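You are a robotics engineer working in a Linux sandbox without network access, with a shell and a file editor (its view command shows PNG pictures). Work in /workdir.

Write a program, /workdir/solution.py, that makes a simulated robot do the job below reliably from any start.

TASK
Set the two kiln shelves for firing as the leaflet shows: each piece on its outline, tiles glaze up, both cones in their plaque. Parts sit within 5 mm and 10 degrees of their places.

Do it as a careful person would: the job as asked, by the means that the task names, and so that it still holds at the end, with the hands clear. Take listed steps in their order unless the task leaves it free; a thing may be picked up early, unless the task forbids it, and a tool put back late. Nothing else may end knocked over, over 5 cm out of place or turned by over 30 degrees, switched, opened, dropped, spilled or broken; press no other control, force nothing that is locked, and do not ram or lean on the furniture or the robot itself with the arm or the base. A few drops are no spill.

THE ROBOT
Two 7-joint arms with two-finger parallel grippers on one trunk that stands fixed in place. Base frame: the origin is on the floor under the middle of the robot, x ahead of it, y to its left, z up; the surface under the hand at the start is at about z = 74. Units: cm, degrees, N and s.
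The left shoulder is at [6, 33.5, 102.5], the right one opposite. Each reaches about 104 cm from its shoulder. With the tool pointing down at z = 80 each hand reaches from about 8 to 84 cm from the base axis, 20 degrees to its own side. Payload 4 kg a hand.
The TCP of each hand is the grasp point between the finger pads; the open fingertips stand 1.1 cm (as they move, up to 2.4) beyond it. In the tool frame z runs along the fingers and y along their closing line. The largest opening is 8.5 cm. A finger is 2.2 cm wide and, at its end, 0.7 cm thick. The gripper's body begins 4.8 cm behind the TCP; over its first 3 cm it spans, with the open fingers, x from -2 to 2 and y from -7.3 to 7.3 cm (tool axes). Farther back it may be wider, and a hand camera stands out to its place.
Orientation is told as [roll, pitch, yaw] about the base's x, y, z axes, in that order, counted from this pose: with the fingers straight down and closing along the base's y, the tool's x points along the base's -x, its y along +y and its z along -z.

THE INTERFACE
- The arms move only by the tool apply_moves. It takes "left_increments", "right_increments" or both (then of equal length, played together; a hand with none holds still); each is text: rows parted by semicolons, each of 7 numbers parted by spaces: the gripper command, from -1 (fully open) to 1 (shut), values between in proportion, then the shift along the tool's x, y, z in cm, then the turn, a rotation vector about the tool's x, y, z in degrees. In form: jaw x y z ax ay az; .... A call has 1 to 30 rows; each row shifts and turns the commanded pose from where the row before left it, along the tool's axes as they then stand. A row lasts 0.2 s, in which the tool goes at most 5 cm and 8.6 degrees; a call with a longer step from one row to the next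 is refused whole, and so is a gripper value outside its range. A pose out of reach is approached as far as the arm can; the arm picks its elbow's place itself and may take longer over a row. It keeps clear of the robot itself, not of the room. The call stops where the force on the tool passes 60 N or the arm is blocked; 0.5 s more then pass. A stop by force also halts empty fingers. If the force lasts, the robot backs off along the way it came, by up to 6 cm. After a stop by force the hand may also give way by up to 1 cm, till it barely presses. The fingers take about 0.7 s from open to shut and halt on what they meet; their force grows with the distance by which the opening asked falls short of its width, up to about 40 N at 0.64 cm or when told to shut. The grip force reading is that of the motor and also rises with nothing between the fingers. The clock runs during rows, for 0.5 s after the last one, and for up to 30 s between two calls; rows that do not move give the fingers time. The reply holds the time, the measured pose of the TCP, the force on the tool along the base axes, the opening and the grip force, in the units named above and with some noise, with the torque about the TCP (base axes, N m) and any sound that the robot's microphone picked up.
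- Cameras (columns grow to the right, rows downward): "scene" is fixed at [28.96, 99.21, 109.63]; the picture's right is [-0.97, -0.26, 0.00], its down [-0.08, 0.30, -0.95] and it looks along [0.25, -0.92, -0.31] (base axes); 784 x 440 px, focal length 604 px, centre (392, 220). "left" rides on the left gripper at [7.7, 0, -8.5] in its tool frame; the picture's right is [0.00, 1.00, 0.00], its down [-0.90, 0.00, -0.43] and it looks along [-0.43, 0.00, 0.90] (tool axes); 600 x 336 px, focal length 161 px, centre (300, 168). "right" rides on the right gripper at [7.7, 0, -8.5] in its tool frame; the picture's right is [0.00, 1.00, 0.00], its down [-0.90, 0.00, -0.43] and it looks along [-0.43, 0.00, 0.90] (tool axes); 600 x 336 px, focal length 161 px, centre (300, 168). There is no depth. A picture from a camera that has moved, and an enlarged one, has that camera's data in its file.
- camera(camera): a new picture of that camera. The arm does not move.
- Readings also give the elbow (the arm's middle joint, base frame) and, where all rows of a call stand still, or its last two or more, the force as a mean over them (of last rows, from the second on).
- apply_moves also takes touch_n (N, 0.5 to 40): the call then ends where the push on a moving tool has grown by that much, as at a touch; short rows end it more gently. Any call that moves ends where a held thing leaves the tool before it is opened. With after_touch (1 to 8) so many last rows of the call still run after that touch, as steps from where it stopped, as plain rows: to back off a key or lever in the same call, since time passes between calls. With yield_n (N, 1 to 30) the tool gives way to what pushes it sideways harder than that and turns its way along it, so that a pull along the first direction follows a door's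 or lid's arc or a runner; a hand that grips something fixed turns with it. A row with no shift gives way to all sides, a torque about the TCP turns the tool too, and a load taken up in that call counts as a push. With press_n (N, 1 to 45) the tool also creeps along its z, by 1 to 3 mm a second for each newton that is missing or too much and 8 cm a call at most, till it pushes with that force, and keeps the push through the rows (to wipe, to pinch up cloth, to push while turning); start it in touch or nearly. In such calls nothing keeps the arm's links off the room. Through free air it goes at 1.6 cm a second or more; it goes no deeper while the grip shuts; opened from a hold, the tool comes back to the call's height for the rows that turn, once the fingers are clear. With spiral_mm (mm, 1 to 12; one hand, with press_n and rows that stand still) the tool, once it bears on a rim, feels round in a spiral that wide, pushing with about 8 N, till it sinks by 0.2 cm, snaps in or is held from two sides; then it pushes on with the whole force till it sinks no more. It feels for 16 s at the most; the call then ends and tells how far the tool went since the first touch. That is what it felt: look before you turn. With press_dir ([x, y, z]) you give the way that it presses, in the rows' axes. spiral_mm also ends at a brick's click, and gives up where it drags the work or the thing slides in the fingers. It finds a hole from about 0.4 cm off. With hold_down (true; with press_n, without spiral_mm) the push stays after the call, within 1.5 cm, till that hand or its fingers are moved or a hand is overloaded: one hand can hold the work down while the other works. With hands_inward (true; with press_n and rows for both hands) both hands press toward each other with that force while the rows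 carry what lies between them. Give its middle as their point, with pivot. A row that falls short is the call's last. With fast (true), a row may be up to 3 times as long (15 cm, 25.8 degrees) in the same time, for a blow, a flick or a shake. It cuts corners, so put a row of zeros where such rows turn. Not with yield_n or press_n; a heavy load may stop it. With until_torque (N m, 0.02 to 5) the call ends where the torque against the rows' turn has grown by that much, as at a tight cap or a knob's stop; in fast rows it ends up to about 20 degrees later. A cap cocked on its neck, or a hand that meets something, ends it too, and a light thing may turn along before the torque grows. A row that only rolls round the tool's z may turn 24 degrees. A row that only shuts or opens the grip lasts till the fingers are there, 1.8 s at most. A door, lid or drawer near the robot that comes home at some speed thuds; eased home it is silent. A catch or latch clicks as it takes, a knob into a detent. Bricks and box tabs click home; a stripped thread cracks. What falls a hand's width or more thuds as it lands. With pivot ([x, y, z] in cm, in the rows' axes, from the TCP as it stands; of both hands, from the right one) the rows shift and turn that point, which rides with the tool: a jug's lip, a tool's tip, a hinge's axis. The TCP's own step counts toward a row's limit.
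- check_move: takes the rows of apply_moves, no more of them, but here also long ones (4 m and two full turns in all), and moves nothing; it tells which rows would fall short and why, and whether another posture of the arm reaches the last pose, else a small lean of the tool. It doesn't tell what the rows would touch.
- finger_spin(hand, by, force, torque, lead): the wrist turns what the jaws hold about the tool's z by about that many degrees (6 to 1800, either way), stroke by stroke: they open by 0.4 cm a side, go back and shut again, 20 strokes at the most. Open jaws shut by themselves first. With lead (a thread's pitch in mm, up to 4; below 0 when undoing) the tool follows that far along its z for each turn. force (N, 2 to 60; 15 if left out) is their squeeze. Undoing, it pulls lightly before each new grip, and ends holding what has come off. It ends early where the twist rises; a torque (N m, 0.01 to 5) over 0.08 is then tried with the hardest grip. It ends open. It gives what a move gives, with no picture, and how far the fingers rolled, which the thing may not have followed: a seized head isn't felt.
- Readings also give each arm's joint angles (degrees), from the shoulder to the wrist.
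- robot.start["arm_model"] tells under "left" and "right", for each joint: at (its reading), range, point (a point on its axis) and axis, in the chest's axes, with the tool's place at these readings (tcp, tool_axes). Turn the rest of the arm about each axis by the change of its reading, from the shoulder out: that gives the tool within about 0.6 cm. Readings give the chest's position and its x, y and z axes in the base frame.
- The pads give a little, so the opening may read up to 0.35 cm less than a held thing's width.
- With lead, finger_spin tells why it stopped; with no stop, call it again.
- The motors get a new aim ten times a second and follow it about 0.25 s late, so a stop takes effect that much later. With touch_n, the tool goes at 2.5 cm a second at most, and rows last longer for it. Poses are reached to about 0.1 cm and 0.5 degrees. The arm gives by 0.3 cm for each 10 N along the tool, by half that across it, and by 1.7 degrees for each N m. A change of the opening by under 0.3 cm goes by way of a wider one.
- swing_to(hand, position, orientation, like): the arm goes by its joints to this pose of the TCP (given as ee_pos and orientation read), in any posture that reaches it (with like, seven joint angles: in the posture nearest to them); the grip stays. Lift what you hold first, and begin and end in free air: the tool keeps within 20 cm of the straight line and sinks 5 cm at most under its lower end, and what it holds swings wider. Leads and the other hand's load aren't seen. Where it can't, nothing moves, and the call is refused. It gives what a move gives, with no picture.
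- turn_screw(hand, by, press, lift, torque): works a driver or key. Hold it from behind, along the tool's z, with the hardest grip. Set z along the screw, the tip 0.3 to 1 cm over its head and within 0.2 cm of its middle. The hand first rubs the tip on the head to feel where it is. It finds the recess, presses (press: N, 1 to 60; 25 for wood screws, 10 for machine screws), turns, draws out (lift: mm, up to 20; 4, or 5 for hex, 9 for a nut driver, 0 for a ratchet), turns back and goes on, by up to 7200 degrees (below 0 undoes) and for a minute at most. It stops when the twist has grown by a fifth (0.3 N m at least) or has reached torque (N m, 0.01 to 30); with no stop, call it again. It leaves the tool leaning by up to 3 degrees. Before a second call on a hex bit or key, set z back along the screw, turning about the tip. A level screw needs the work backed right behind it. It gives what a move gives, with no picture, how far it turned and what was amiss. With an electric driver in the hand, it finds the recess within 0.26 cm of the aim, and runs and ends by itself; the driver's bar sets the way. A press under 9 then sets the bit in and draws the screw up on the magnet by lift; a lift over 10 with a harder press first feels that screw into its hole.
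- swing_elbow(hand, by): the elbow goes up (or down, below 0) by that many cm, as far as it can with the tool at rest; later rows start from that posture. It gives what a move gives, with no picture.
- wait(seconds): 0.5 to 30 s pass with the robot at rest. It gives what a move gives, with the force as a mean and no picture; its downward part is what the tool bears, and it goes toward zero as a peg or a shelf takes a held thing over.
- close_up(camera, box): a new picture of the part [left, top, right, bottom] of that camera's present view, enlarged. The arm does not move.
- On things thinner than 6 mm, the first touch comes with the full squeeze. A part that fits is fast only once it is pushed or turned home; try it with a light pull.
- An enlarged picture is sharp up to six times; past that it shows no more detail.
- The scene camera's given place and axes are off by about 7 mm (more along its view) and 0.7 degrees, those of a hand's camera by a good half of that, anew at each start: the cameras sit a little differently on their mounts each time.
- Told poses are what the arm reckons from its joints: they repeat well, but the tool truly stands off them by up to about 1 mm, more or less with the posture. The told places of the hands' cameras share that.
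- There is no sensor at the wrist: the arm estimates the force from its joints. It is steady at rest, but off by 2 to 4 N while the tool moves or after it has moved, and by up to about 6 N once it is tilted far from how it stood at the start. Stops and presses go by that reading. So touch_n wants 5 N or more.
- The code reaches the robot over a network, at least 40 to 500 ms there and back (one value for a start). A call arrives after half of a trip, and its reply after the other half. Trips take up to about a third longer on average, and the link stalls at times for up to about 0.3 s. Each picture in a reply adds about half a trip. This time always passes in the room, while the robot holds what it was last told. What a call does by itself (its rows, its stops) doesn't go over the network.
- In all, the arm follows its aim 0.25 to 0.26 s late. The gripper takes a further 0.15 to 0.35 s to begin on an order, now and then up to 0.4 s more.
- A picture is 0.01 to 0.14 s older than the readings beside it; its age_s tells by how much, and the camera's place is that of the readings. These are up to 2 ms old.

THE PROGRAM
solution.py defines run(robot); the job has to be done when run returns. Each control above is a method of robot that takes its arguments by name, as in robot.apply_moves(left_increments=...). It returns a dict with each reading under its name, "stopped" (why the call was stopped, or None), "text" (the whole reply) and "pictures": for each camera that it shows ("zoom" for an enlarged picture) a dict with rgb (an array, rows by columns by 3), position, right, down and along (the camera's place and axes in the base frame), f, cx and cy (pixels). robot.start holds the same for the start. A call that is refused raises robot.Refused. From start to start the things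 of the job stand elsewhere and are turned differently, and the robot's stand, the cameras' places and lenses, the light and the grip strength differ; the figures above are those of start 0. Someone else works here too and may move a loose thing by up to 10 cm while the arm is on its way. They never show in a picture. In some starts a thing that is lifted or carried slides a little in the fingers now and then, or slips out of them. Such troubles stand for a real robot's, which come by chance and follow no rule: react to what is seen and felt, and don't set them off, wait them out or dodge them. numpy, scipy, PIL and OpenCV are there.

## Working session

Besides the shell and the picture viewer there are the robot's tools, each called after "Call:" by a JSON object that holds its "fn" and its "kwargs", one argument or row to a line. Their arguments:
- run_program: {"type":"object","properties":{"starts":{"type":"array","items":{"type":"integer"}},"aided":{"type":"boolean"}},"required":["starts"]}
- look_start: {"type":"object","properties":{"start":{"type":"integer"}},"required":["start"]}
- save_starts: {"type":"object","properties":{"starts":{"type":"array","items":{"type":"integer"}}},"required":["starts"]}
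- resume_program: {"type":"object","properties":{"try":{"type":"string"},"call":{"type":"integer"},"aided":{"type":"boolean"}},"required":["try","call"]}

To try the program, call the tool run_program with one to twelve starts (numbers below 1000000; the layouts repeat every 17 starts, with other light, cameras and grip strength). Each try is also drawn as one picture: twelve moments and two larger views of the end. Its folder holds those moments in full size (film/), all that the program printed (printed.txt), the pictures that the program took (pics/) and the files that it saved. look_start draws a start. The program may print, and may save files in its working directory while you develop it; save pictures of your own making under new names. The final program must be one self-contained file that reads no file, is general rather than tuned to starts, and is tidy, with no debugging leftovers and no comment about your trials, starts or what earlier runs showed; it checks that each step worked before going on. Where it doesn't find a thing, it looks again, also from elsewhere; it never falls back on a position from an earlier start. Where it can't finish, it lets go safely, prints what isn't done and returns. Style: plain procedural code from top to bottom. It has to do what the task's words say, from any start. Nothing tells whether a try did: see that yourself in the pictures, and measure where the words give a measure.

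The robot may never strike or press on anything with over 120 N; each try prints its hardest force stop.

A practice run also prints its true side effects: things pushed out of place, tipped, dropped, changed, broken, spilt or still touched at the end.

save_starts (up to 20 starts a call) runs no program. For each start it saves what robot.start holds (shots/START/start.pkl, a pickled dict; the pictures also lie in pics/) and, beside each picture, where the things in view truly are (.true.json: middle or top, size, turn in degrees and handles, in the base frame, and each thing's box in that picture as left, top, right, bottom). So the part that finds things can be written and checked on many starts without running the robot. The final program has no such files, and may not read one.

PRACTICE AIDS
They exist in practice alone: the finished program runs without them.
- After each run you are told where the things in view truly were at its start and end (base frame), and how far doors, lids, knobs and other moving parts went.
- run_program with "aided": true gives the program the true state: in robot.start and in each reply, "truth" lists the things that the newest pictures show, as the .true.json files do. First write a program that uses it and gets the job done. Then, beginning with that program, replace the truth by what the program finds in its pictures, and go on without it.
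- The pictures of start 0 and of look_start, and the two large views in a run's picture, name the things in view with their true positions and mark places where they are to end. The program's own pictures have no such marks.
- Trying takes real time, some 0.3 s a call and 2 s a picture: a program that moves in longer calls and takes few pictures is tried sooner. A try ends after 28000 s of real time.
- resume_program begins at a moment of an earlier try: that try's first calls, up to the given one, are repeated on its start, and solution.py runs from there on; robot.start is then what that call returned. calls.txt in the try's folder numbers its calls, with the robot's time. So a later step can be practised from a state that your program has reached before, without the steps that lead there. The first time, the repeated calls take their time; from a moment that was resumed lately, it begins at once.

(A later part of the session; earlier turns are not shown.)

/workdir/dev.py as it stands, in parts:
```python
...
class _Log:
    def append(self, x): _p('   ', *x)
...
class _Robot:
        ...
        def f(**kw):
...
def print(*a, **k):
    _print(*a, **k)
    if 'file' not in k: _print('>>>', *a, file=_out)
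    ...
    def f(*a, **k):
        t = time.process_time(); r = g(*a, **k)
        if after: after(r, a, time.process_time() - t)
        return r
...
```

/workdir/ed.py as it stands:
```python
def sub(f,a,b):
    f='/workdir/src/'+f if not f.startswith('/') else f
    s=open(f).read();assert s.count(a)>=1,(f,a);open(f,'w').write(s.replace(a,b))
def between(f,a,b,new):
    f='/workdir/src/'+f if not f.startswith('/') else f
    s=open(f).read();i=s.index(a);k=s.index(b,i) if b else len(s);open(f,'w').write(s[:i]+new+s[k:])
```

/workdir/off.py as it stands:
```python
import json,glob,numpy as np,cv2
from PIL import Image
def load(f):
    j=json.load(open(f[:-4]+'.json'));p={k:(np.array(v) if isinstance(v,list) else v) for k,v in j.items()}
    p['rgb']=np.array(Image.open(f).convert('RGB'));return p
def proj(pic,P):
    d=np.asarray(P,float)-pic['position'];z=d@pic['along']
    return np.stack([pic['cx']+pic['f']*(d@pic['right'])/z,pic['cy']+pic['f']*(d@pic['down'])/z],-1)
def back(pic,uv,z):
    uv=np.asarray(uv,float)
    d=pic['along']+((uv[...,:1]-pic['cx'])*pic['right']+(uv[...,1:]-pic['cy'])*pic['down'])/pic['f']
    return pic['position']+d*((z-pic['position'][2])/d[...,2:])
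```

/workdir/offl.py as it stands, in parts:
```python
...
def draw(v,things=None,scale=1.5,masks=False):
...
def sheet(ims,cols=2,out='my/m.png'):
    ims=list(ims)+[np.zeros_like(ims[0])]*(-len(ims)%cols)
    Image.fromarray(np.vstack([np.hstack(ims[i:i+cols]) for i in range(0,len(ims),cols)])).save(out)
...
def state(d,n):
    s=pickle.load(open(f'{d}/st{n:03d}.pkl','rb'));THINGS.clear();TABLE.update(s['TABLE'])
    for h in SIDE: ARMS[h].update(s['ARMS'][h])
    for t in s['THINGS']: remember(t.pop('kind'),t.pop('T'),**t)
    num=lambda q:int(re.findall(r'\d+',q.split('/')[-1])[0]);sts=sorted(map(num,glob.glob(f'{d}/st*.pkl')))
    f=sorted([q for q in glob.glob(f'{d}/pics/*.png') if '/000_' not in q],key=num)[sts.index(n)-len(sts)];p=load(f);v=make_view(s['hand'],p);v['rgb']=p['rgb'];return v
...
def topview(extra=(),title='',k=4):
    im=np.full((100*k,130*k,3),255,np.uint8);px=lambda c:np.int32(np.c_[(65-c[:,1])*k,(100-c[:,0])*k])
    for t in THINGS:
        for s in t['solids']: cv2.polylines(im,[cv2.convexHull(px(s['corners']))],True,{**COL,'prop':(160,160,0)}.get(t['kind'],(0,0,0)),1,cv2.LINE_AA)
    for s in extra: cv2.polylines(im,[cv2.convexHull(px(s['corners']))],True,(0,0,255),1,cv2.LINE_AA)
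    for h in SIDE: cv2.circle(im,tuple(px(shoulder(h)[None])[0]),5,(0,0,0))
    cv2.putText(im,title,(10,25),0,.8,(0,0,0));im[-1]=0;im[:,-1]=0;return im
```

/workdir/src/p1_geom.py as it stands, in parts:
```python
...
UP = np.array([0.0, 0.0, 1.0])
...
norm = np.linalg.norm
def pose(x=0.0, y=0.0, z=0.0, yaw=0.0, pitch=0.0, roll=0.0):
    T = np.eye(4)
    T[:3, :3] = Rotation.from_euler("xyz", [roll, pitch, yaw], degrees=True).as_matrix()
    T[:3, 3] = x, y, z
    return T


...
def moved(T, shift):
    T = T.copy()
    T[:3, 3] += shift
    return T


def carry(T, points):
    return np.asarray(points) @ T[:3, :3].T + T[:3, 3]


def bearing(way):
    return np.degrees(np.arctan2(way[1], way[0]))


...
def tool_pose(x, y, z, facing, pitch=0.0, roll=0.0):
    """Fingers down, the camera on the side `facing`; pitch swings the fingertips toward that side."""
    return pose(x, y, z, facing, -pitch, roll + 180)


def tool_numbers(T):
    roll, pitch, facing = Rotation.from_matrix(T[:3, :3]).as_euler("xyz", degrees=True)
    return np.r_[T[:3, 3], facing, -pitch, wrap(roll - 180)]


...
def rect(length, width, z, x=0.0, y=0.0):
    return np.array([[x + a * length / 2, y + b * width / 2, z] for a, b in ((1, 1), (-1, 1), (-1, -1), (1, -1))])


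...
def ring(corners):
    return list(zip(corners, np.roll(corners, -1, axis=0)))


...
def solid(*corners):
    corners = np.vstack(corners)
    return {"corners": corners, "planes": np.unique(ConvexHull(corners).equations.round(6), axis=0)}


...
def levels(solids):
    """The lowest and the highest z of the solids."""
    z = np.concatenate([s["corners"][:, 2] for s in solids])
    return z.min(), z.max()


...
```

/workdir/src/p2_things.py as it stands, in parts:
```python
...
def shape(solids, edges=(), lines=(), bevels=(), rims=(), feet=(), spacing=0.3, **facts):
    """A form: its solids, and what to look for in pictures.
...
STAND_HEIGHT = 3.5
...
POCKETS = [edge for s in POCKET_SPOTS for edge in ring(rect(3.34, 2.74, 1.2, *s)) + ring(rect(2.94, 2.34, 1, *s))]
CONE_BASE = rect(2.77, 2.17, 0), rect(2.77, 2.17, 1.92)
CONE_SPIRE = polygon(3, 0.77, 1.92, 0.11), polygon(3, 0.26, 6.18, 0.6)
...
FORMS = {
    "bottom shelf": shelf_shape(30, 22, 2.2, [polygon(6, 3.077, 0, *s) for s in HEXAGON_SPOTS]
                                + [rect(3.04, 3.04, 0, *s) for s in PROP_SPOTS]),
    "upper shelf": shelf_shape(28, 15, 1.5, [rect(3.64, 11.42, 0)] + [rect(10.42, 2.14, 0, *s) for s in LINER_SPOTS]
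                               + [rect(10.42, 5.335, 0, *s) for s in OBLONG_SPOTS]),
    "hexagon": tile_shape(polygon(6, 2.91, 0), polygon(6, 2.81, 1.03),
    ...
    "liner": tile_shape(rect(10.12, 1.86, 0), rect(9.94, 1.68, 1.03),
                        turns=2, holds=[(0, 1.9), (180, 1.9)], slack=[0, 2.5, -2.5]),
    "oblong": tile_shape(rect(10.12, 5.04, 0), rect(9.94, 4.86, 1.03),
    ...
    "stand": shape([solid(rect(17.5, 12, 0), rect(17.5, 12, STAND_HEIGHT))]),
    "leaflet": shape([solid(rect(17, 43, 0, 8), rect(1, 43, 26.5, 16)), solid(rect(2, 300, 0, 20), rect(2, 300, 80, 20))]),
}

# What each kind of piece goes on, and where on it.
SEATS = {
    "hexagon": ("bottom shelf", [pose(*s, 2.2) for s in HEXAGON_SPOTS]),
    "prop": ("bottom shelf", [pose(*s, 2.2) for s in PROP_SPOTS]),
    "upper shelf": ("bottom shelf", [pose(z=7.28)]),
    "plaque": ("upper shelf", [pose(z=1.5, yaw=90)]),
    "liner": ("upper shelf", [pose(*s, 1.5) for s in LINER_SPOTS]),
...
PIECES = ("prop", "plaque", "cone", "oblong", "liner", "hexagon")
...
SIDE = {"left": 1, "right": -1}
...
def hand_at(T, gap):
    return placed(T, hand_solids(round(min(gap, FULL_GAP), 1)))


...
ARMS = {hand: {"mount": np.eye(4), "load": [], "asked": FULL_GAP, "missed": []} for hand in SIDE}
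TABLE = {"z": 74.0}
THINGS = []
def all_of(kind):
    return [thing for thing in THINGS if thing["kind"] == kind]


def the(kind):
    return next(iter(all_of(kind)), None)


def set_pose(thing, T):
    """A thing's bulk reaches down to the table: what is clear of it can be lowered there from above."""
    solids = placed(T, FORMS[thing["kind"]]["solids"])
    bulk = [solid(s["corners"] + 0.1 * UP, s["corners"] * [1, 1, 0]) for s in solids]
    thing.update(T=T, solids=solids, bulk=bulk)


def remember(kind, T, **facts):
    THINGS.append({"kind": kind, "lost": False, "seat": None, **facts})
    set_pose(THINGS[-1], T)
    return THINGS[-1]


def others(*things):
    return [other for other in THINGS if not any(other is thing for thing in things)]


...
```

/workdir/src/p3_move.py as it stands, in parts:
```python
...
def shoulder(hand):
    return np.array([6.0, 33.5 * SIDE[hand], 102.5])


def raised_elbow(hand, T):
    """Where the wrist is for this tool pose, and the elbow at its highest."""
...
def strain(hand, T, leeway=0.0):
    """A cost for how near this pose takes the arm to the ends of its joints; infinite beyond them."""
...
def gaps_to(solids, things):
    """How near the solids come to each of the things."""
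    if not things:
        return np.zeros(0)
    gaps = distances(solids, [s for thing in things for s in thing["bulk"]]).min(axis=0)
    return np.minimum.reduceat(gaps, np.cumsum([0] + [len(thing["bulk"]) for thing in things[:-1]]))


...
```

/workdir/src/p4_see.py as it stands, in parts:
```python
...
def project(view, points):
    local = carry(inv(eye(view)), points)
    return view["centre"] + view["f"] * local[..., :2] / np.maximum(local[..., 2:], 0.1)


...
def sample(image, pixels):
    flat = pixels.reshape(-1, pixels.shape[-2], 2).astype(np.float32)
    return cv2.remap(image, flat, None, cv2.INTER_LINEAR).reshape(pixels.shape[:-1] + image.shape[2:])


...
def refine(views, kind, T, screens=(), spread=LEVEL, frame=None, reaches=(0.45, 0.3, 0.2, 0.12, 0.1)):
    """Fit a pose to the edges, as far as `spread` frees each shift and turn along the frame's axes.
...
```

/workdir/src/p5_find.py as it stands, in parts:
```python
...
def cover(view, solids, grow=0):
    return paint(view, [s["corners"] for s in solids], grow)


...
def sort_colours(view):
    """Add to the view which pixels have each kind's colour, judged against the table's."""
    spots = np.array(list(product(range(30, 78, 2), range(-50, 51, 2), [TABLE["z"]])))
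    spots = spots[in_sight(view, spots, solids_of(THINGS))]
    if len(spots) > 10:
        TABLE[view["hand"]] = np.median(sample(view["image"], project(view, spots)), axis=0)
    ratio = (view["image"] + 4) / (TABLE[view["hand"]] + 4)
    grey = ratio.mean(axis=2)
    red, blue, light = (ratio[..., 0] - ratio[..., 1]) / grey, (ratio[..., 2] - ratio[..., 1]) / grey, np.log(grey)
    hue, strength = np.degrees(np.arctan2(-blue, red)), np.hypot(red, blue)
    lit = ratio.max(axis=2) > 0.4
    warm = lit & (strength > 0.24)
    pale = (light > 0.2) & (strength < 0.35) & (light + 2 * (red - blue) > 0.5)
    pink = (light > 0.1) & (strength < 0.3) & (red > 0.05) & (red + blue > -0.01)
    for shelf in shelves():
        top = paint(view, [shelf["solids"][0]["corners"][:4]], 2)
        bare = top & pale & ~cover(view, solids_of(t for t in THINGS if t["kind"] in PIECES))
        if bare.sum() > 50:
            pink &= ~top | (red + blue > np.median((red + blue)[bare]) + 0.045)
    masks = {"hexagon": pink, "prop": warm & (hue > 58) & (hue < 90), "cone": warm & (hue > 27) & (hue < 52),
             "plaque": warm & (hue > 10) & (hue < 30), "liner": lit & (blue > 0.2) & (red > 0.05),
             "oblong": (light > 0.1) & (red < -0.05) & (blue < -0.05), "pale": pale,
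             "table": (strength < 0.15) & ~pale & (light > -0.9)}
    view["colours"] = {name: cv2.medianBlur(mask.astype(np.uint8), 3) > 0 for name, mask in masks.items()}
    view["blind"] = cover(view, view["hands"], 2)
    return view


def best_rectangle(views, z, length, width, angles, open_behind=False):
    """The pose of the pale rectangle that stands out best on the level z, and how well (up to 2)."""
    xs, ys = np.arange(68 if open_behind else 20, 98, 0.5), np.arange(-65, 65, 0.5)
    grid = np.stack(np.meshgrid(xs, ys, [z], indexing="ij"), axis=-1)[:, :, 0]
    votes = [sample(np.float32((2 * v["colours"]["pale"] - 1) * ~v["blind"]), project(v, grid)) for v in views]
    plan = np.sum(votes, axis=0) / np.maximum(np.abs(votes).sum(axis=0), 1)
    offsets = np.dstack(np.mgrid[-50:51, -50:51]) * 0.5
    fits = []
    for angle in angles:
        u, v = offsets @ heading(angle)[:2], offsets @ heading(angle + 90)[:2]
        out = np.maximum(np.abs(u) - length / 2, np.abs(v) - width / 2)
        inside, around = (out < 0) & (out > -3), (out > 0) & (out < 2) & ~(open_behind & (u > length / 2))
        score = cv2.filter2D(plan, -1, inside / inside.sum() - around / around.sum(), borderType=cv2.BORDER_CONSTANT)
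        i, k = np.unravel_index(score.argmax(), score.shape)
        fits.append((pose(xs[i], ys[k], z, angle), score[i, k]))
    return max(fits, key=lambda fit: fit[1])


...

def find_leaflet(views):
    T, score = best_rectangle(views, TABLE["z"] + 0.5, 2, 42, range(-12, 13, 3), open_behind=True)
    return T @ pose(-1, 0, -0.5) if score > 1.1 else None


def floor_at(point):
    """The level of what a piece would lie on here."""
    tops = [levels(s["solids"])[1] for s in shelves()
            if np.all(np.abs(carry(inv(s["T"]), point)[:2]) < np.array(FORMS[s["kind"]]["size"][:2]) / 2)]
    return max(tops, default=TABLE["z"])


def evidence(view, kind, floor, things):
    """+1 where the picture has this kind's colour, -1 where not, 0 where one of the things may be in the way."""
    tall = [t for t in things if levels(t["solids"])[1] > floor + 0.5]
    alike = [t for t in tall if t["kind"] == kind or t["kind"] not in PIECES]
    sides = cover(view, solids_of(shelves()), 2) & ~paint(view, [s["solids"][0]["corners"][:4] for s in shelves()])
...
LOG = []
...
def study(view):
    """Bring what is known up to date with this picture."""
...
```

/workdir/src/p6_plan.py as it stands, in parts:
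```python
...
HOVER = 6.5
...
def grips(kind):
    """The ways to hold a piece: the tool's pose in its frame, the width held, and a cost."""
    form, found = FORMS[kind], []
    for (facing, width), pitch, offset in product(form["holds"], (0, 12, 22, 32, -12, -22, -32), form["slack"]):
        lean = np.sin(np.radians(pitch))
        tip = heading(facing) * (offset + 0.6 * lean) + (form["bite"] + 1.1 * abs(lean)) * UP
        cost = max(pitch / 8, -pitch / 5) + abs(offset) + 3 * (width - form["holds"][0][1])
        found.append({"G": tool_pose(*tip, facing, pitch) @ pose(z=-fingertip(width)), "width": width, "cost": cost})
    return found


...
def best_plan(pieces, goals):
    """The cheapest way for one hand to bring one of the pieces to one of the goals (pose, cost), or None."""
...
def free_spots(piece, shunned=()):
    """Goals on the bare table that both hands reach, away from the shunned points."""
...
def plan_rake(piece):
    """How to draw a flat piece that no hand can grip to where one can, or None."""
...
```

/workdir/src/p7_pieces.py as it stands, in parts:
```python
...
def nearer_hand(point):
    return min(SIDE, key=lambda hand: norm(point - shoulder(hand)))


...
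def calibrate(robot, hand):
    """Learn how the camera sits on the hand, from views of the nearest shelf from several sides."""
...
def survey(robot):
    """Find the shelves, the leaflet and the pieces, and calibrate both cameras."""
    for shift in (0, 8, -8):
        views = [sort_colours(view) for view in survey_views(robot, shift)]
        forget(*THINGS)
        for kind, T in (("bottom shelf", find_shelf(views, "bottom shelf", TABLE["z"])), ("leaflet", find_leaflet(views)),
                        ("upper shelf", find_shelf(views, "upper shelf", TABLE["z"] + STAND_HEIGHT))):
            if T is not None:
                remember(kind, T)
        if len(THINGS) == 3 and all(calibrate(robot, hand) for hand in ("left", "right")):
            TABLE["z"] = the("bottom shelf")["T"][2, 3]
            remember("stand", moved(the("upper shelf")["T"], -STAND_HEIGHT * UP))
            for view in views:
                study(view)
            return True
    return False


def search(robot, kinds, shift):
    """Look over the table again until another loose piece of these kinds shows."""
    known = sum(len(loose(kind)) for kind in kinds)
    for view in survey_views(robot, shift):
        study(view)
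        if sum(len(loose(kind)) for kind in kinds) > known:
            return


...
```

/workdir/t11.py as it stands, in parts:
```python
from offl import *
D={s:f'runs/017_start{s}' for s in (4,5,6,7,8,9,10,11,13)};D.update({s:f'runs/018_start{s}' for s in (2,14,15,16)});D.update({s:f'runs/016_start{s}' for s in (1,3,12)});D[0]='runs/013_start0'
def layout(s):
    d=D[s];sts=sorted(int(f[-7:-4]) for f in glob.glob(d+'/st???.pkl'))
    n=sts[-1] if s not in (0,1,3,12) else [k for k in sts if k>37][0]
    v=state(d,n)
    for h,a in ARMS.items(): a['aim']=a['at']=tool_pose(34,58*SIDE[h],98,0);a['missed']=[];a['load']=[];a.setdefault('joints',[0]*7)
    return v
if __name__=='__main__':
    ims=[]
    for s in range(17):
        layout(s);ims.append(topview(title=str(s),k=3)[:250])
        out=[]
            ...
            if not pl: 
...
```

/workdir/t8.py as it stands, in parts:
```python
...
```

```bash
cd /workdir && python3 - <<'E'
from ed import *
sub('p2_things.py','''    "leaflet": shape([solid(rect(17, 43, 0, 8), rect(1, 43, 26.5, 16)), solid(rect(2, 300, 0, 20), rect(2, 300, 80, 20))]),
''','''    "leaflet": shape([solid(rect(20.4, 42.1, 0, 10.2), CARD)], rims=ring(CARD)[:3], spacing=1.5, face=(-0.87, 0, 0.5)),
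    "wall": shape([solid(rect(4, 300, 0, 2), rect(4, 300, 80, 2))], rims=ring(rect(4, 120, 0, 2))[1:2], spacing=1.5, face=(-1, 0, 0)),
''')
sub('p2_things.py','''CONE_BASE =''','''CARD = np.array([[15.2, 21.05, 26.5], [0, 21.05, 0.3], [0, -21.05, 0.3], [15.2, -21.05, 26.5]])
CONE_BASE =''')
between('p5_find.py','def find_leaflet','def floor_at','''def find_board(views, kind, xs, ys):
    """The pose of a pale board that stands at the back, by how its edges stand out against the table; or None."""
    form, spots, fits = FORMS[kind], np.array(list(product(xs, ys, [TABLE["z"]]))), []
    inward = 0.8 * np.cross(form["face"], form["ways"])
    lights = [np.where(view["blind"], np.nan, np.log(view["image"].mean(axis=2) + 4)) for view in views]
    for yaw in range(-12, 13, 2):
        sides = [spots[:, None] + carry(pose(yaw=yaw), form["points"] + way * inward) for way in (1, -1)]
        contrast = np.hstack([np.subtract(*(sample(light, project(view, side)) for side in sides)) for view, light in zip(views, lights)])
        score = np.nansum(np.clip(contrast / 0.4, -1, 1), axis=1) / len(inward)
        fits.append((pose(*spots[score.argmax()], yaw), score.max()))
    return max(fits, key=lambda fit: fit[1])


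''')
sub('p4_see.py','cv2.INTER_LINEAR).reshape','cv2.INTER_LINEAR, borderMode=cv2.BORDER_REPLICATE).reshape')
sub('p5_find.py','''    view["blind"] = cover(view, view["hands"], 2)
''','''    view["blind"] = np.pad(cover(view, view["hands"], 2)[1:-1, 1:-1], 1, constant_values=True)
''')
E
python3 t8.py
```

```text
0 [80.  3.] 0 2.34 [80.   2.6] -0.4 0.33 | [88.  0.] 6 0.46 [87.7  0. ] 6.7 0.12 0.8
1 [80.  0.] 0 2.21 [80.1 -0.2] 0.1 0.63 | [90.  0.] -2 0.52 [90.  0.] -1.2 0.1 0.8
2 [80. 13.] 0 2.07 [79.6 13.4] 0.1 0.65 | [89.  0.] -2 0.37 [89.1  0. ] -1.3 0.11 0.8
3 [79. -4.] 6 1.83 [78.5 -3.8] 5.5 0.49 | [88.  0.] 4 0.51 [88.2  0. ] 4.2 0.1 0.8
4 [84.  0.] -2 1.4 [84.3  0.5] -1.3 0.52 | [94.  0.] 4 0.49 [94.  0.] 4.1 0.12 0.8
5 [80. -4.] 0 1.85 [80.1 -4.7] 1.0 0.44 | [89.  0.] 4 0.46 [89.  0.] 3.6 0.08 0.8
6 [80. -5.] 0 2.31 [80.4 -5.2] 0.3 0.78 | [90.  0.] -2 0.42 [89.8  0. ] -2.1 0.09 0.8
7 [80. -8.] 0 1.6 [80.6 -8.6] -0.7 0.32 | [89.  0.] 2 0.47 [89.1  0. ] 2.5 0.08 0.8
8 [81.  0.] -2 1.7 [80.6  0.5] -1.5 0.45 | [90.  0.] 0 0.56 [90.1  0. ] 0.2 0.09 0.9
9 [80.  5.] 0 2.2 [79.9  4.8] -0.1 0.66 | [90.  0.] -2 0.44 [89.8  0. ] -2.0 0.07 0.8
10 [80.  5.] -2 1.49 [80.5  5. ] -0.2 0.63 | [88.  0.] 0 0.36 [88.  0.] -0.1 0.09 0.9
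11 [80.  0.] 0 1.82 [80.  -0.1] -0.1 0.75 | [89.  0.] 0 0.45 [89.6  0. ] -0.3 0.11 0.7
12 [80. -4.] 0 2.09 [79.6 -4.4] -0.7 0.58 | [89.  0.] -2 0.47 [89.1  0. ] -1.6 0.08 0.7
13 [80. 10.] 0 1.85 [79.4 10.2] 0.4 0.63 | [89.  0.] -2 0.48 [89.1  0. ] -1.8 0.07 0.7
14 [80.  3.] 0 2.32 [80.7  2.9] 0.2 0.64 | [89.  0.] 4 0.42 [88.7  0. ] 4.0 0.08 0.8
15 [78. -8.] 0 1.82 [78.7 -8.7] 1.0 0.43 | [88.  0.] -2 0.3 [88.4  0. ] -2.1 0.11 0.7
16 [79. -8.] -2 2.02 [79.6 -7.9] -1.5 0.29 | [88.  0.] 2 0.42 [87.9  0. ] 2.0 0.08 0.8
```

```bash
cd /workdir && cat > t8.py <<'E'
from offl import *
from t11 import D
ims=[]
for s in (0,4,5,8):
    d=D[s];sts=sorted(int(f[-7:-4]) for f in glob.glob(d+'/st???.pkl'))
    vs=[state(d,n) for n in sts[:8]];THINGS.clear()
    for v in vs: sort_colours(v)
    print(s,[(x,round(float(find_board(vs,'wall',[x],[0])[1]),2)) for x in range(88,112,1)])
    remember('leaflet',find_board(vs,'leaflet',range(68,95),range(-25,26))[0]);remember('wall',pose(101,0,74))
    ims+=[draw(vs[k],None,1.0) for k in (1,2,6)]
sheet(ims,3)
E
python3 t8.py
```

```text
0 [(88, 0.46), (89, 0.38), (90, 0.11), (91, 0.17), (92, 0.13), (93, 0.02), (94, 0.02), (95, 0.11), (96, 0.03), (97, 0.03), (98, 0.01), (99, 0.0), (100, 0.0), (101, 0.0), (102, 0.0), (103, 0.0), (104, 0.0), (105, 0.0), (106, 0.0), (107, 0.0), (108, 0.0), (109, 0.0), (110, 0.0), (111, 0.0)]
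4 [(88, 0.28), (89, 0.17), (90, 0.21), (91, 0.25), (92, 0.33), (93, 0.28), (94, 0.49), (95, 0.35), (96, 0.14), (97, 0.11), (98, 0.07), (99, 0.06), (100, 0.07), (101, 0.08), (102, 0.08), (103, 0.03), (104, 0.03), (105, 0.02), (106, 0.03), (107, 0.01), (108, 0.02), (109, 0.0), (110, 0.0), (111, 0.0)]
5 [(88, 0.28), (89, 0.46), (90, 0.43), (91, 0.24), (92, 0.15), (93, 0.18), (94, 0.07), (95, 0.14), (96, 0.07), (97, 0.09), (98, 0.04), (99, 0.0), (100, 0.0), (101, 0.0), (102, 0.01), (103, 0.0), (104, 0.03), (105, 0.0), (106, 0.03), (107, 0.0), (108, 0.02), (109, 0.0), (110, 0.0), (111, 0.0)]
8 [(88, 0.35), (89, 0.38), (90, 0.56), (91, 0.54), (92, 0.17), (93, 0.16), (94, 0.19), (95, 0.15), (96, 0.12), (97, 0.1), (98, 0.05), (99, 0.01), (100, 0.0), (101, 0.01), (102, 0.0), (103, 0.0), (104, 0.0), (105, 0.0), (106, 0.0), (107, 0.0), (108, 0.0), (109, 0.0), (110, 0.0), (111, 0.0)]
```

View /workdir/my/m.png

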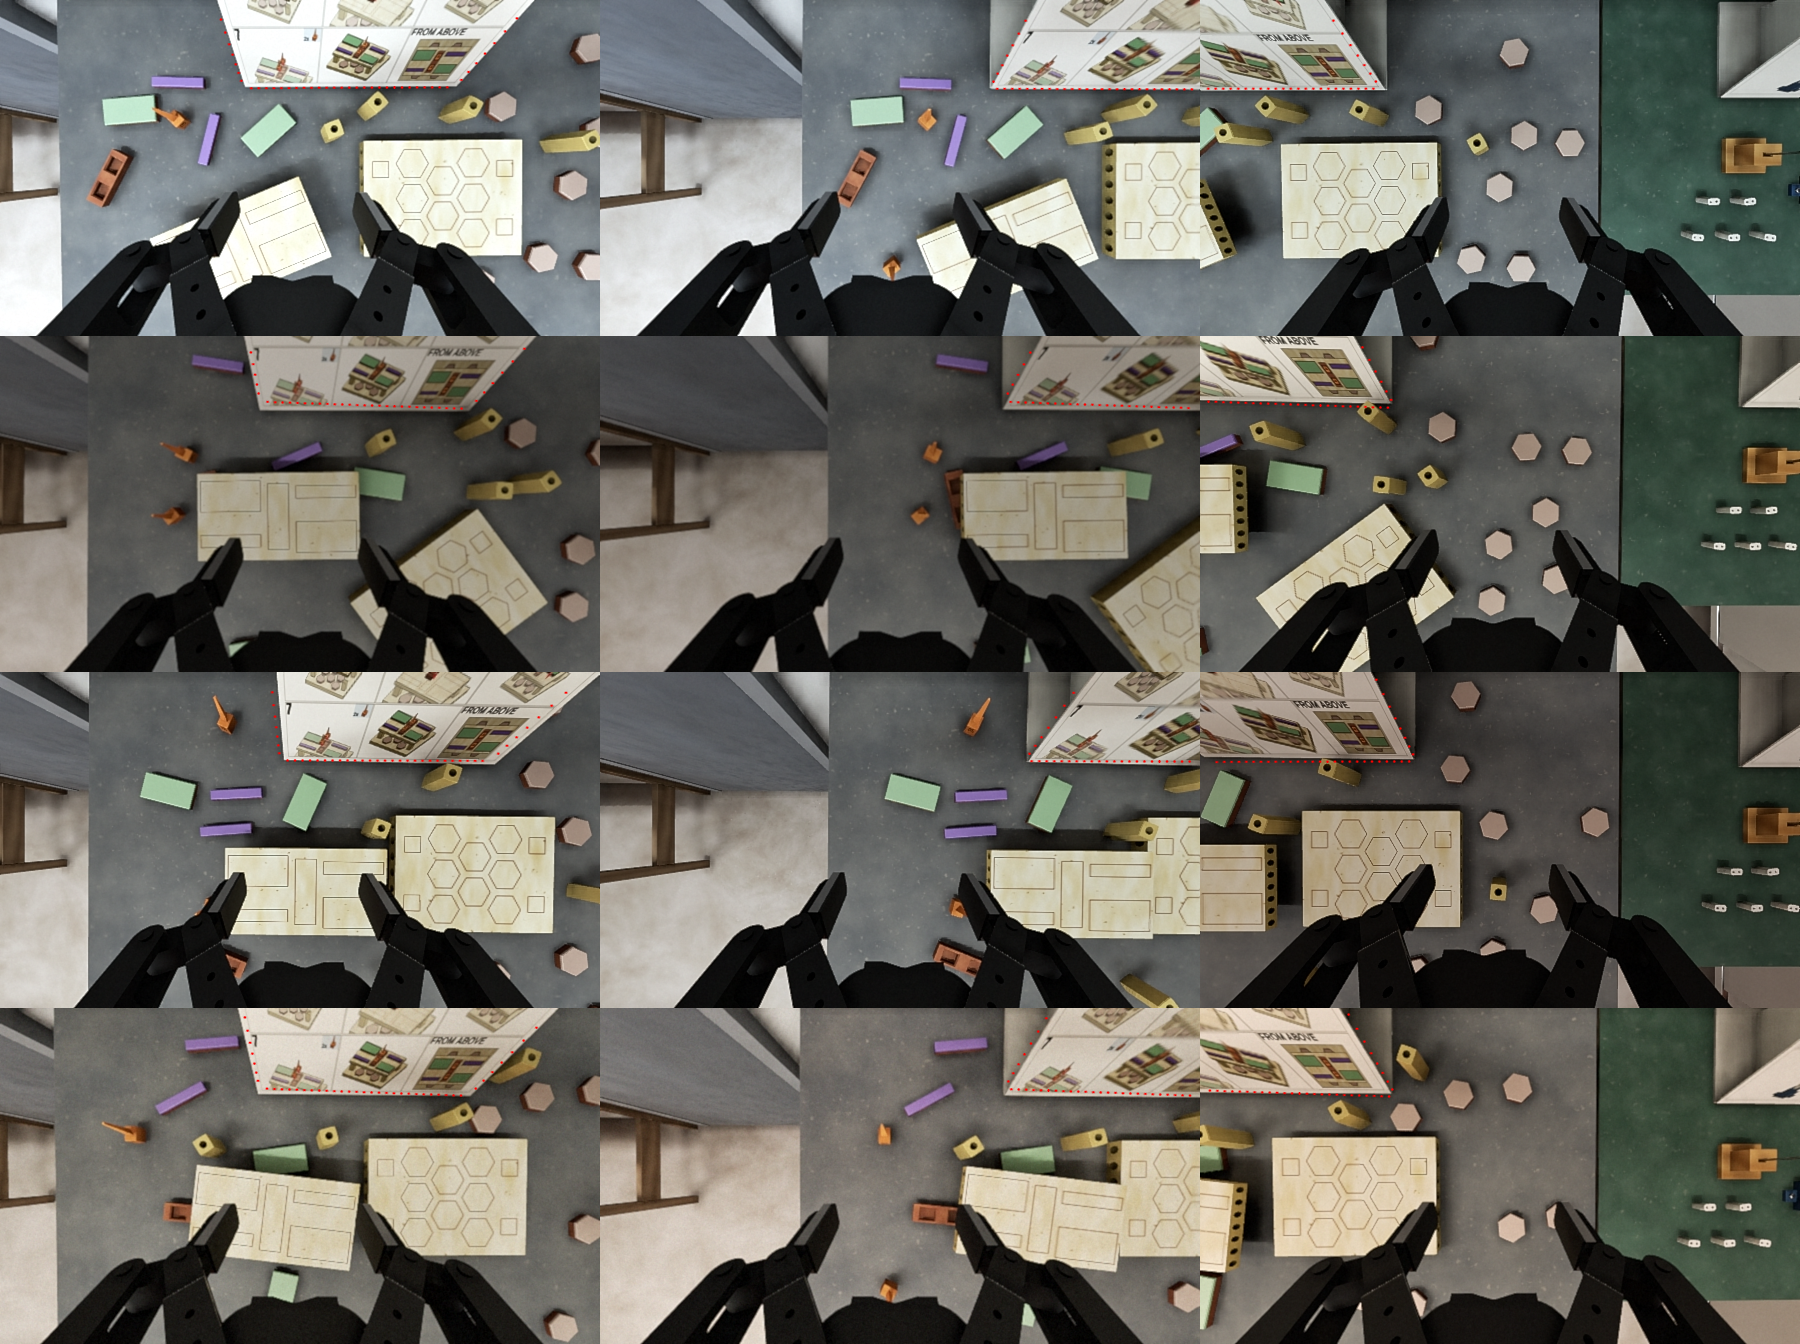

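```bash
cd /workdir && python3 - <<'E'
from ed import *
between('p2_things.py','    "leaflet": shape','}\n\n# What each','''    "leaflet": shape([solid(rect(20.4, 42.1, 0, 10.2), CARD)], rims=ring(CARD)[:3], spacing=1.5),
    "wall": shape([solid(rect(4, 300, 0, 22.2), rect(4, 300, 80, 22.2))]),
''')
between('p5_find.py','def find_board','def floor_at','''def find_leaflet(views):
    """The pose at which the card's edges stand out best against the table, or None."""
    form, spots, fits = FORMS["leaflet"], np.array(list(product(range(66, 96), range(-28, 29), [TABLE["z"]]))), []
    inward = 0.8 * np.cross([-0.87, 0, 0.5], form["ways"])
    lights = [np.where(view["blind"], np.nan, np.log(view["image"].mean(axis=2) + 4)) for view in views]
    for yaw in range(-14, 15, 2):
        sides = [spots[:, None] + carry(pose(yaw=yaw), form["points"] + way * inward) for way in (1, -1)]
        contrast = [np.subtract(*(sample(light, project(view, side)) for side in sides)) for view, light in zip(views, lights)]
        score = np.nansum(np.clip(np.hstack(contrast) / 0.4, -1, 1), axis=1) / len(inward)
        fits.append((pose(*spots[score.argmax()], yaw), score.max()))
    T, score = max(fits, key=lambda fit: fit[1])
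    LOG.append(("leaflet", score))
    return T if score > 0.9 else None


''')
sub('p5_find.py','angles, open_behind=False)','angles)')
sub('p5_find.py','np.arange(68 if open_behind else 20, 98, 0.5)','np.arange(20, 98, 0.5)')
sub('p5_find.py',' & ~(open_behind & (u > length / 2))','')
between('p7_pieces.py','        if len(THINGS) == 3','def search','''        if len(THINGS) == 3 and all(calibrate(robot, hand) for hand in ("left", "right")):
            TABLE["z"] = the("bottom shelf")["T"][2, 3]
            set_pose(the("leaflet"), refine(views, "leaflet", the("leaflet")["T"], reaches=(1.2, 0.8, 0.5, 0.3))[0])
            remember("wall", pose(*the("leaflet")["T"][:3, 3]))
            remember("stand", moved(the("upper shelf")["T"], -STAND_HEIGHT * UP))
            for view in views:
                study(view)
            return True
    return False


''')
sub('p6_plan.py','(0, 12, 22, 32, -12, -22, -32)','(0, 12, 22, 32, 45, -12, -22, -32)')
sub('p2_things.py','slack=[0, 2.5, -2.5]','slack=[0, 2, -2, 3.8, -3.8]')
E
cat > t11.py <<'E'
from offl import *
D={s:f'runs/017_start{s}' for s in (5,6,7,8,9,10,11,13)};D.update({s:f'runs/018_start{s}' for s in (2,14,15,16)});D.update({s:f'runs/016_start{s}' for s in (1,12)});D[0]='runs/013_start0';D[3]='runs/019_start3';D[4]='runs/019_start4'
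def layout(s):
    d=D[s];sts=sorted(int(f[-7:-4]) for f in glob.glob(d+'/st???.pkl'))
    n=sts[-1] if s not in (0,1,12) else [k for k in sts if k>37][0]
    vs=[state(d,k) for k in sts[:8]];THINGS.clear()
    for v in vs: sort_colours(v)
    v=state(d,n)
    T=find_leaflet(vs);T=refine(vs,'leaflet',T,reaches=(1.2,.8,.5,.3))[0];set_pose(the('leaflet'),T);remember('wall',pose(*T[:3,3]))
    for h,a in ARMS.items(): a['aim']=a['at']=tool_pose(34,58*SIDE[h],98,0);a['missed']=[];a['load']=[];a.setdefault('joints',[0]*7)
    return v
if __name__=='__main__':
    ims=[]
    for s in range(17):
        layout(s);ims.append(topview(title=str(s),k=3)[:250])
        out=[]
        for p in [t for t in THINGS if t['kind'] in PIECES]:
            pl=best_plan([p],free_spots(p))
            if not pl: 
                r=plan_rake(p);out.append((p['kind'],p['T'][:2,3].round().tolist(),'rake' if r else 'NONE'))
            elif pl['cost']>14: out.append((p['kind'],p['T'][:2,3].round().tolist(),round(float(pl['cost'])),tool_numbers(pl['grip']['G']).round()[3:5].tolist()))
        print(s,round(float(LOG[-1][1]),1),the('leaflet')['T'][:2,3].round(1),round(bearing(the('leaflet')['T'][:,0]),1),{k:len(all_of(k))-len(SEATS[k][1]) for k in PIECES if len(all_of(k))!=len(SEATS[k][1])},out)
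    sheet(ims,4)
E
python3 t11.py
```

```text
0 2.3 [79.9  2.6] 0.1 {} [('liner', [81.0, 37.0], 'rake')]
1 2.2 [80.2 -0. ] 0.2 {} [('oblong', [88.0, 41.0], 14, [0.0, 32.0]), ('oblong', [72.0, 30.0], 19, [180.0, 22.0]), ('liner', [75.0, 14.0], 17, [0.0, -12.0]), ('prop', [86.0, -27.0], 20, [0.0, 45.0])]
2 2.1 [79.8 13.4] -0.1 {'cone': -1} [('liner', [76.0, 29.0], 15, [0.0, -12.0])]
3 2.7 [78.  -3.7] 5.1 {} [('oblong', [68.0, 29.0], 16, [0.0, -12.0]), ('liner', [92.0, 24.0], 'NONE'), ('liner', [70.0, 14.0], 15, [180.0, -12.0]), ('hexagon', [92.0, -31.0], 20, [0.0, 45.0]), ('hexagon', [87.0, -42.0], 16, [-60.0, 32.0])]
4 2.6 [83.6  0.2] -0.5 {'plaque': -1} [('oblong', [69.0, -2.0], 15, [0.0, 12.0]), ('liner', [93.0, 30.0], 'NONE'), ('liner', [74.0, 14.0], 24, [180.0, 12.0]), ('hexagon', [97.0, -27.0], 'NONE')]
5 2.2 [80.2 -4.3] -0.7 {} [('cone', [87.0, 28.0], 15, [0.0, 32.0]), ('hexagon', [92.0, -36.0], 18, [-60.0, 32.0])]
6 2.3 [80.1 -5. ] -0.1 {} [('liner', [83.0, 24.0], 17, [0.0, -32.0])]
7 2.3 [80.6 -8.4] 0.1 {'oblong': -1} [('oblong', [69.0, 20.0], 'rake'), ('liner', [85.0, 21.0], 17, [0.0, 32.0]), ('hexagon', [86.0, -44.0], 14, [0.0, 32.0])]
8 2.3 [80.1 -0.1] -0.3 {'oblong': -1} [('prop', [84.0, -27.0], 'NONE'), ('liner', [90.0, 30.0], 'rake')]
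9 2.3 [80.1  5. ] -0.1 {} [('liner', [79.0, 49.0], 14, [180.0, 22.0]), ('hexagon', [91.0, -24.0], 16, [0.0, 32.0])]
10 2.4 [80.   5.1] 0.2 {} [('oblong', [69.0, 13.0], 15, [180.0, -12.0]), ('liner', [76.0, 21.0], 16, [0.0, -12.0]), ('oblong', [57.0, 45.0], 16, [0.0, -12.0])]
11 2.4 [80.1 -0.2] -0.1 {'oblong': -1} [('plaque', [65.0, 34.0], 'NONE'), ('hexagon', [91.0, -35.0], 16, [0.0, 32.0])]
12 2.3 [80.  -4.8] -1.1 {} [('plaque', [80.0, 39.0], 15, [0.0, 12.0]), ('oblong', [85.0, 26.0], 'rake'), ('liner', [76.0, 20.0], 17, [0.0, -12.0]), ('prop', [90.0, -32.0], 'NONE')]
13 2.1 [80.  10.1] 0.2 {'prop': -1, 'plaque': -1} [('liner', [83.0, 52.0], 18, [180.0, 32.0]), ('liner', [87.0, 39.0], 28, [180.0, 45.0])]
14 2.3 [80.4  2.8] -0.2 {} [('hexagon', [88.0, -31.0], 14, [-60.0, 32.0]), ('plaque', [57.0, 40.0], 21, [0.0, -32.0])]
15 2.4 [79. -9.] 1.4 {} []
16 2.2 [79.5 -8.1] -1.3 {} [('oblong', [66.0, 14.0], 'rake'), ('liner', [89.0, 31.0], 18, [180.0, 32.0])]
```

View /workdir/my/m.png

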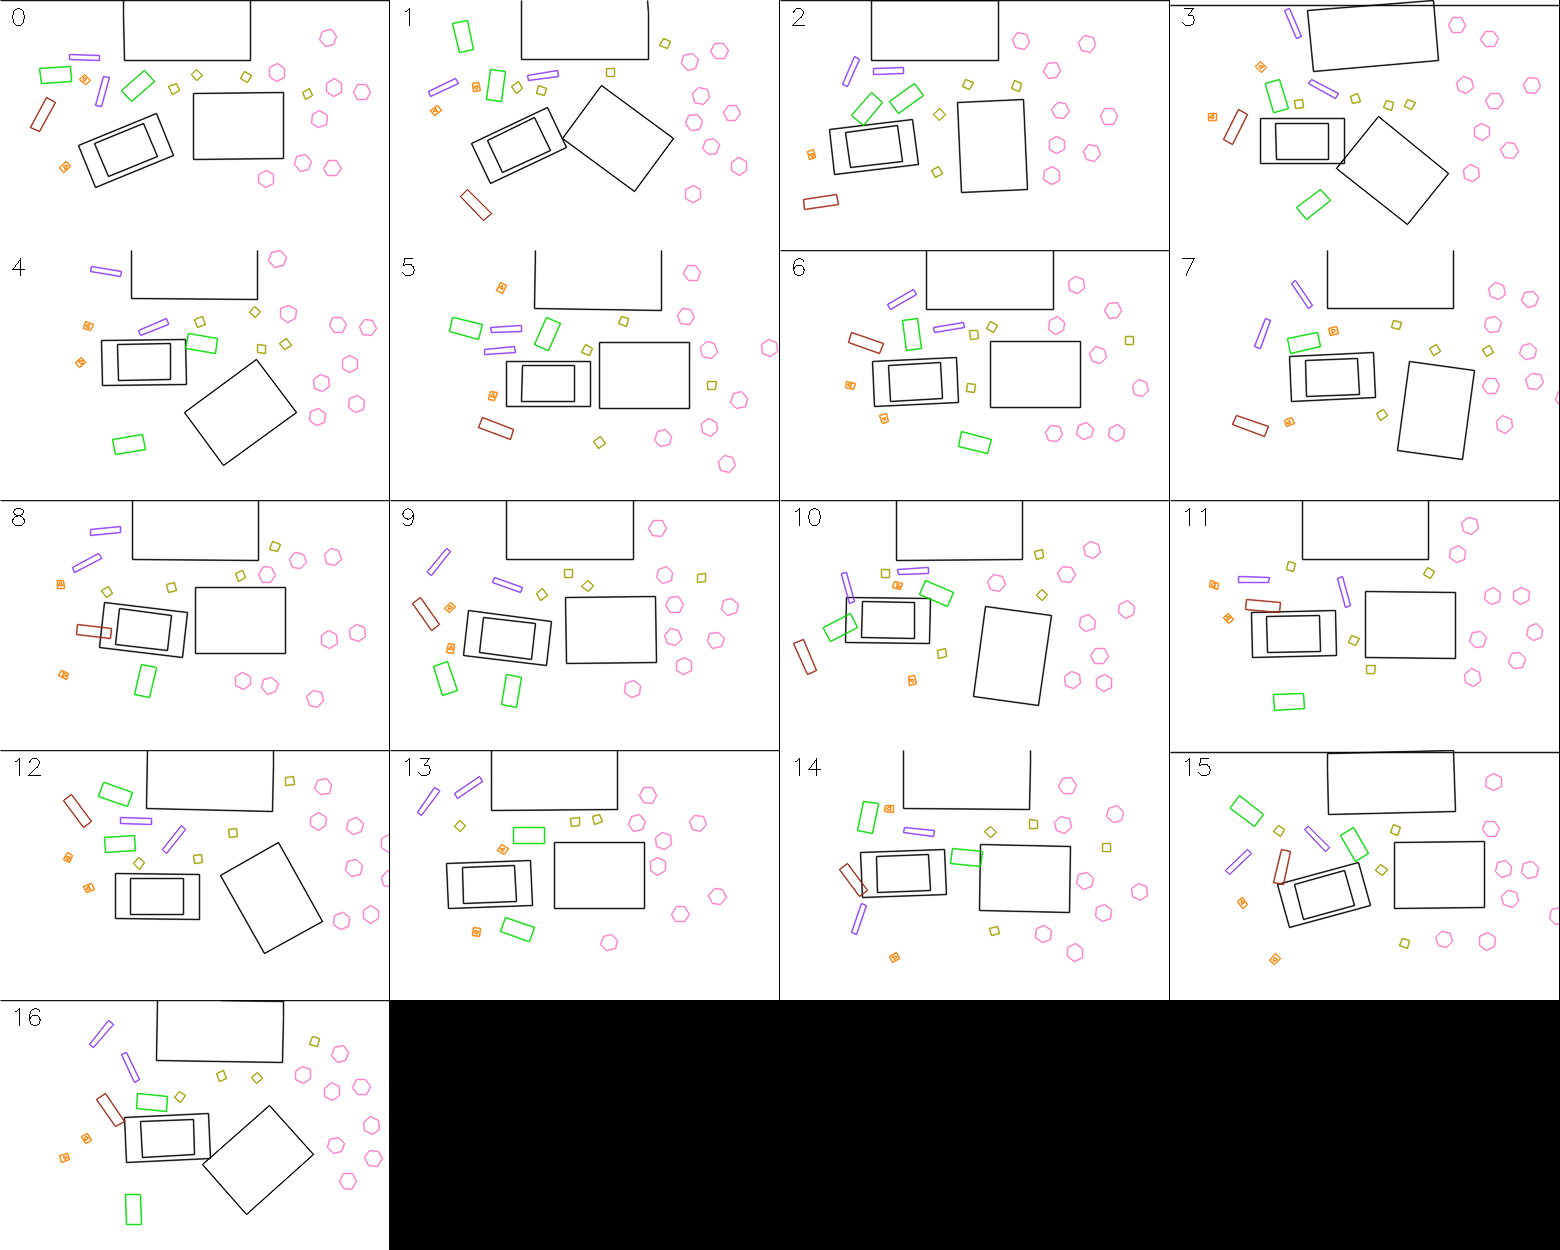

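```bash
cd /workdir && cat > t8.py <<'E'
from t11 import *
for s,kind,xy in ((3,'liner',(92,24)),(4,'liner',(93,30)),(4,'hexagon',(97,-27)),(8,'prop',(84,-27)),(12,'prop',(90,-32)),(13,'liner',(87,39))):
    layout(s);p=min(all_of(kind),key=lambda t:norm(t['T'][:2,3]-xy));h=nearer_hand(p['T'][:3,3])
    print(s,kind,p['T'][:3,3].round(1),round(bearing(p['T'][:,0])))
    for g in grips(kind):
        T=p['T']@g['G'];n=tool_numbers(T)
        sp=norm(raised_elbow(h,T)[0]-shoulder(h))
        if sp<74:
            fing=hand_at(T,g['width']+.6);th=others(p);gp=gaps_to(fing,th)
            print('  ',n.round(1),'span %.1f'%sp,round(strain(h,T),1),round(strain(h,moved(T,HOVER*UP)),1),[(t['kind'],round(float(x),1)) for t,x in zip(th,gp) if x<1],round(levels(fing)[0]-74,2))
E
python3 t8.py
```

```text
3 liner [92.1 24.  73.9] 22
   [87.9 22.3 76.8 22.2 22.   0. ] span 72.9 inf inf [('leaflet', 0.0)] 0.18
   [91.2 23.7 76.8 22.2 32.   0. ] span 71.8 4.9 inf [('leaflet', 0.0)] 0.17
   [93.  24.4 76.8 22.2 32.   0. ] span 73.4 inf inf [('leaflet', 0.0), ('wall', 0.2)] 0.17
   [89.3 22.9 76.8 22.2 32.   0. ] span 70.2 3.3 3.6 [('leaflet', 0.0)] 0.17
   [87.7 22.2 76.8 22.2 32.   0. ] span 68.7 1.9 2.2 [('leaflet', 0.0)] 0.17
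   [90.9 23.5 76.7 22.2 45.   0. ] span 67.2 2.0 0.6 [('leaflet', 0.0)] 0.17
   [92.7 24.3 76.7 22.2 45.   0. ] span 68.8 2.5 2.1 [('leaflet', 0.0)] 0.17
   [89.  22.8 76.7 22.2 45.   0. ] span 65.7 2.7 1.1 [('leaflet', 0.0)] 0.17
   [94.4 25.  76.7 22.2 45.   0. ] span 70.2 3.6 3.5 [('leaflet', 0.0), ('wall', 0.7)] 0.17
   [87.4 22.1 76.7 22.2 45.   0. ] span 64.3 3.5 1.8 [('leaflet', 0.0)] 0.17
   [  87.9   22.3   76.8 -157.8  -22.    -0. ] span 72.9 inf inf [('leaflet', 0.0)] 0.18
   [  91.2   23.7   76.8 -157.8  -32.    -0. ] span 71.8 8.1 inf [('leaflet', 0.0)] 0.17
   [  89.3   22.9   76.8 -157.8  -32.    -0. ] span 70.2 6.2 6.8 [('leaflet', 0.0)] 0.17
   [  93.    24.4   76.8 -157.8  -32.    -0. ] span 73.4 inf inf [('leaflet', 0.0)] 0.17
   [  87.7   22.2   76.8 -157.8  -32.    -0. ] span 68.7 4.5 5.1 [('leaflet', 0.0)] 0.17
4 liner [92.9 29.7 73.9] 81
4 hexagon [ 97.  -27.5  73.9] 41
   [ 95.9 -27.2  76.4 -18.8  45.    0. ] span 70.6 3.9 3.7 [('leaflet', 0.0)] 0.24
8 prop [ 84.4 -26.6  73.9] 71
   [ 84.1 -27.5  78.6  71.   32.    0. ] span 73.4 inf inf [] 1.99
   [ 84.  -27.8  78.4  71.   45.    0. ] span 72.5 inf inf [] 1.99
   [ 84.  -26.5  78.5 161.  -12.    0. ] span 72.8 inf inf [('leaflet', 0.0)] 2.0
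   [ 83.7 -26.4  78.6 161.  -22.    0. ] span 67.8 5.0 5.9 [('leaflet', 0.0)] 2.0
   [ 83.5 -26.3  78.6 161.  -32.    0. ] span 63.2 2.8 3.2 [('leaflet', 0.1)] 1.99
   [  84.1  -27.5   78.6 -109.   -32.     0. ] span 73.4 inf inf [] 1.99
   [ 84.  -26.5  78.5 -19.   12.    0. ] span 72.8 inf inf [('leaflet', 0.0)] 2.0
   [ 83.7 -26.4  78.6 -19.   22.    0. ] span 67.8 0.9 1.6 [('leaflet', 0.0)] 2.0
   [ 83.5 -26.3  78.6 -19.   32.    0. ] span 63.2 0.2 0.1 [('leaflet', 0.1)] 1.99
   [ 83.2 -26.2  78.4 -19.   45.    0. ] span 58.3 inf 4.7 [('leaflet', 0.2)] 1.99
12 prop [ 89.7 -31.6  74. ] 4
   [ 89.  -31.6  78.6   4.3  22.    0. ] span 71.6 4.6 inf [('leaflet', 0.0)] 2.07
   [ 88.7 -31.6  78.6   4.3  32.    0. ] span 66.4 0.0 0.0 [('leaflet', 0.0)] 2.06
   [ 88.4 -31.7  78.5   4.3  45.    0. ] span 60.6 inf 4.1 [('leaflet', 0.1)] 2.06
   [  89.   -31.6   78.6 -175.7  -22.    -0. ] span 71.6 inf inf [('leaflet', 0.0)] 2.07
   [  88.7  -31.6   78.6 -175.7  -32.    -0. ] span 66.4 inf inf [('leaflet', 0.0)] 2.06
13 liner [87.5 38.9 74. ] 125
   [ 85.8  41.4  76.8 124.7 -32.    0. ] span 73.6 inf inf [] 0.22
   [ 84.8  42.8  76.8 124.7 -32.    0. ] span 73.1 inf inf [] 0.22
   [ 85.8  41.4  76.8 -55.3  32.    0. ] span 73.6 inf inf [] 0.22
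   [ 84.8  42.8  76.8 -55.3  32.    0. ] span 73.1 inf inf [] 0.22
   [ 86.7  40.   76.7 -55.3  45.    0. ] span 72.6 inf inf [] 0.22
   [ 87.9  38.3  76.7 -55.3  45.    0. ] span 73.2 inf inf [] 0.22
   [ 85.6  41.6  76.7 -55.3  45.    0. ] span 72.1 inf inf [] 0.22
   [ 88.9  36.9  76.7 -55.3  45.    0. ] span 73.7 inf inf [] 0.22
   [ 84.6  43.1  76.7 -55.3  45.    0. ] span 71.7 5.9 5.7 [] 0.22
```

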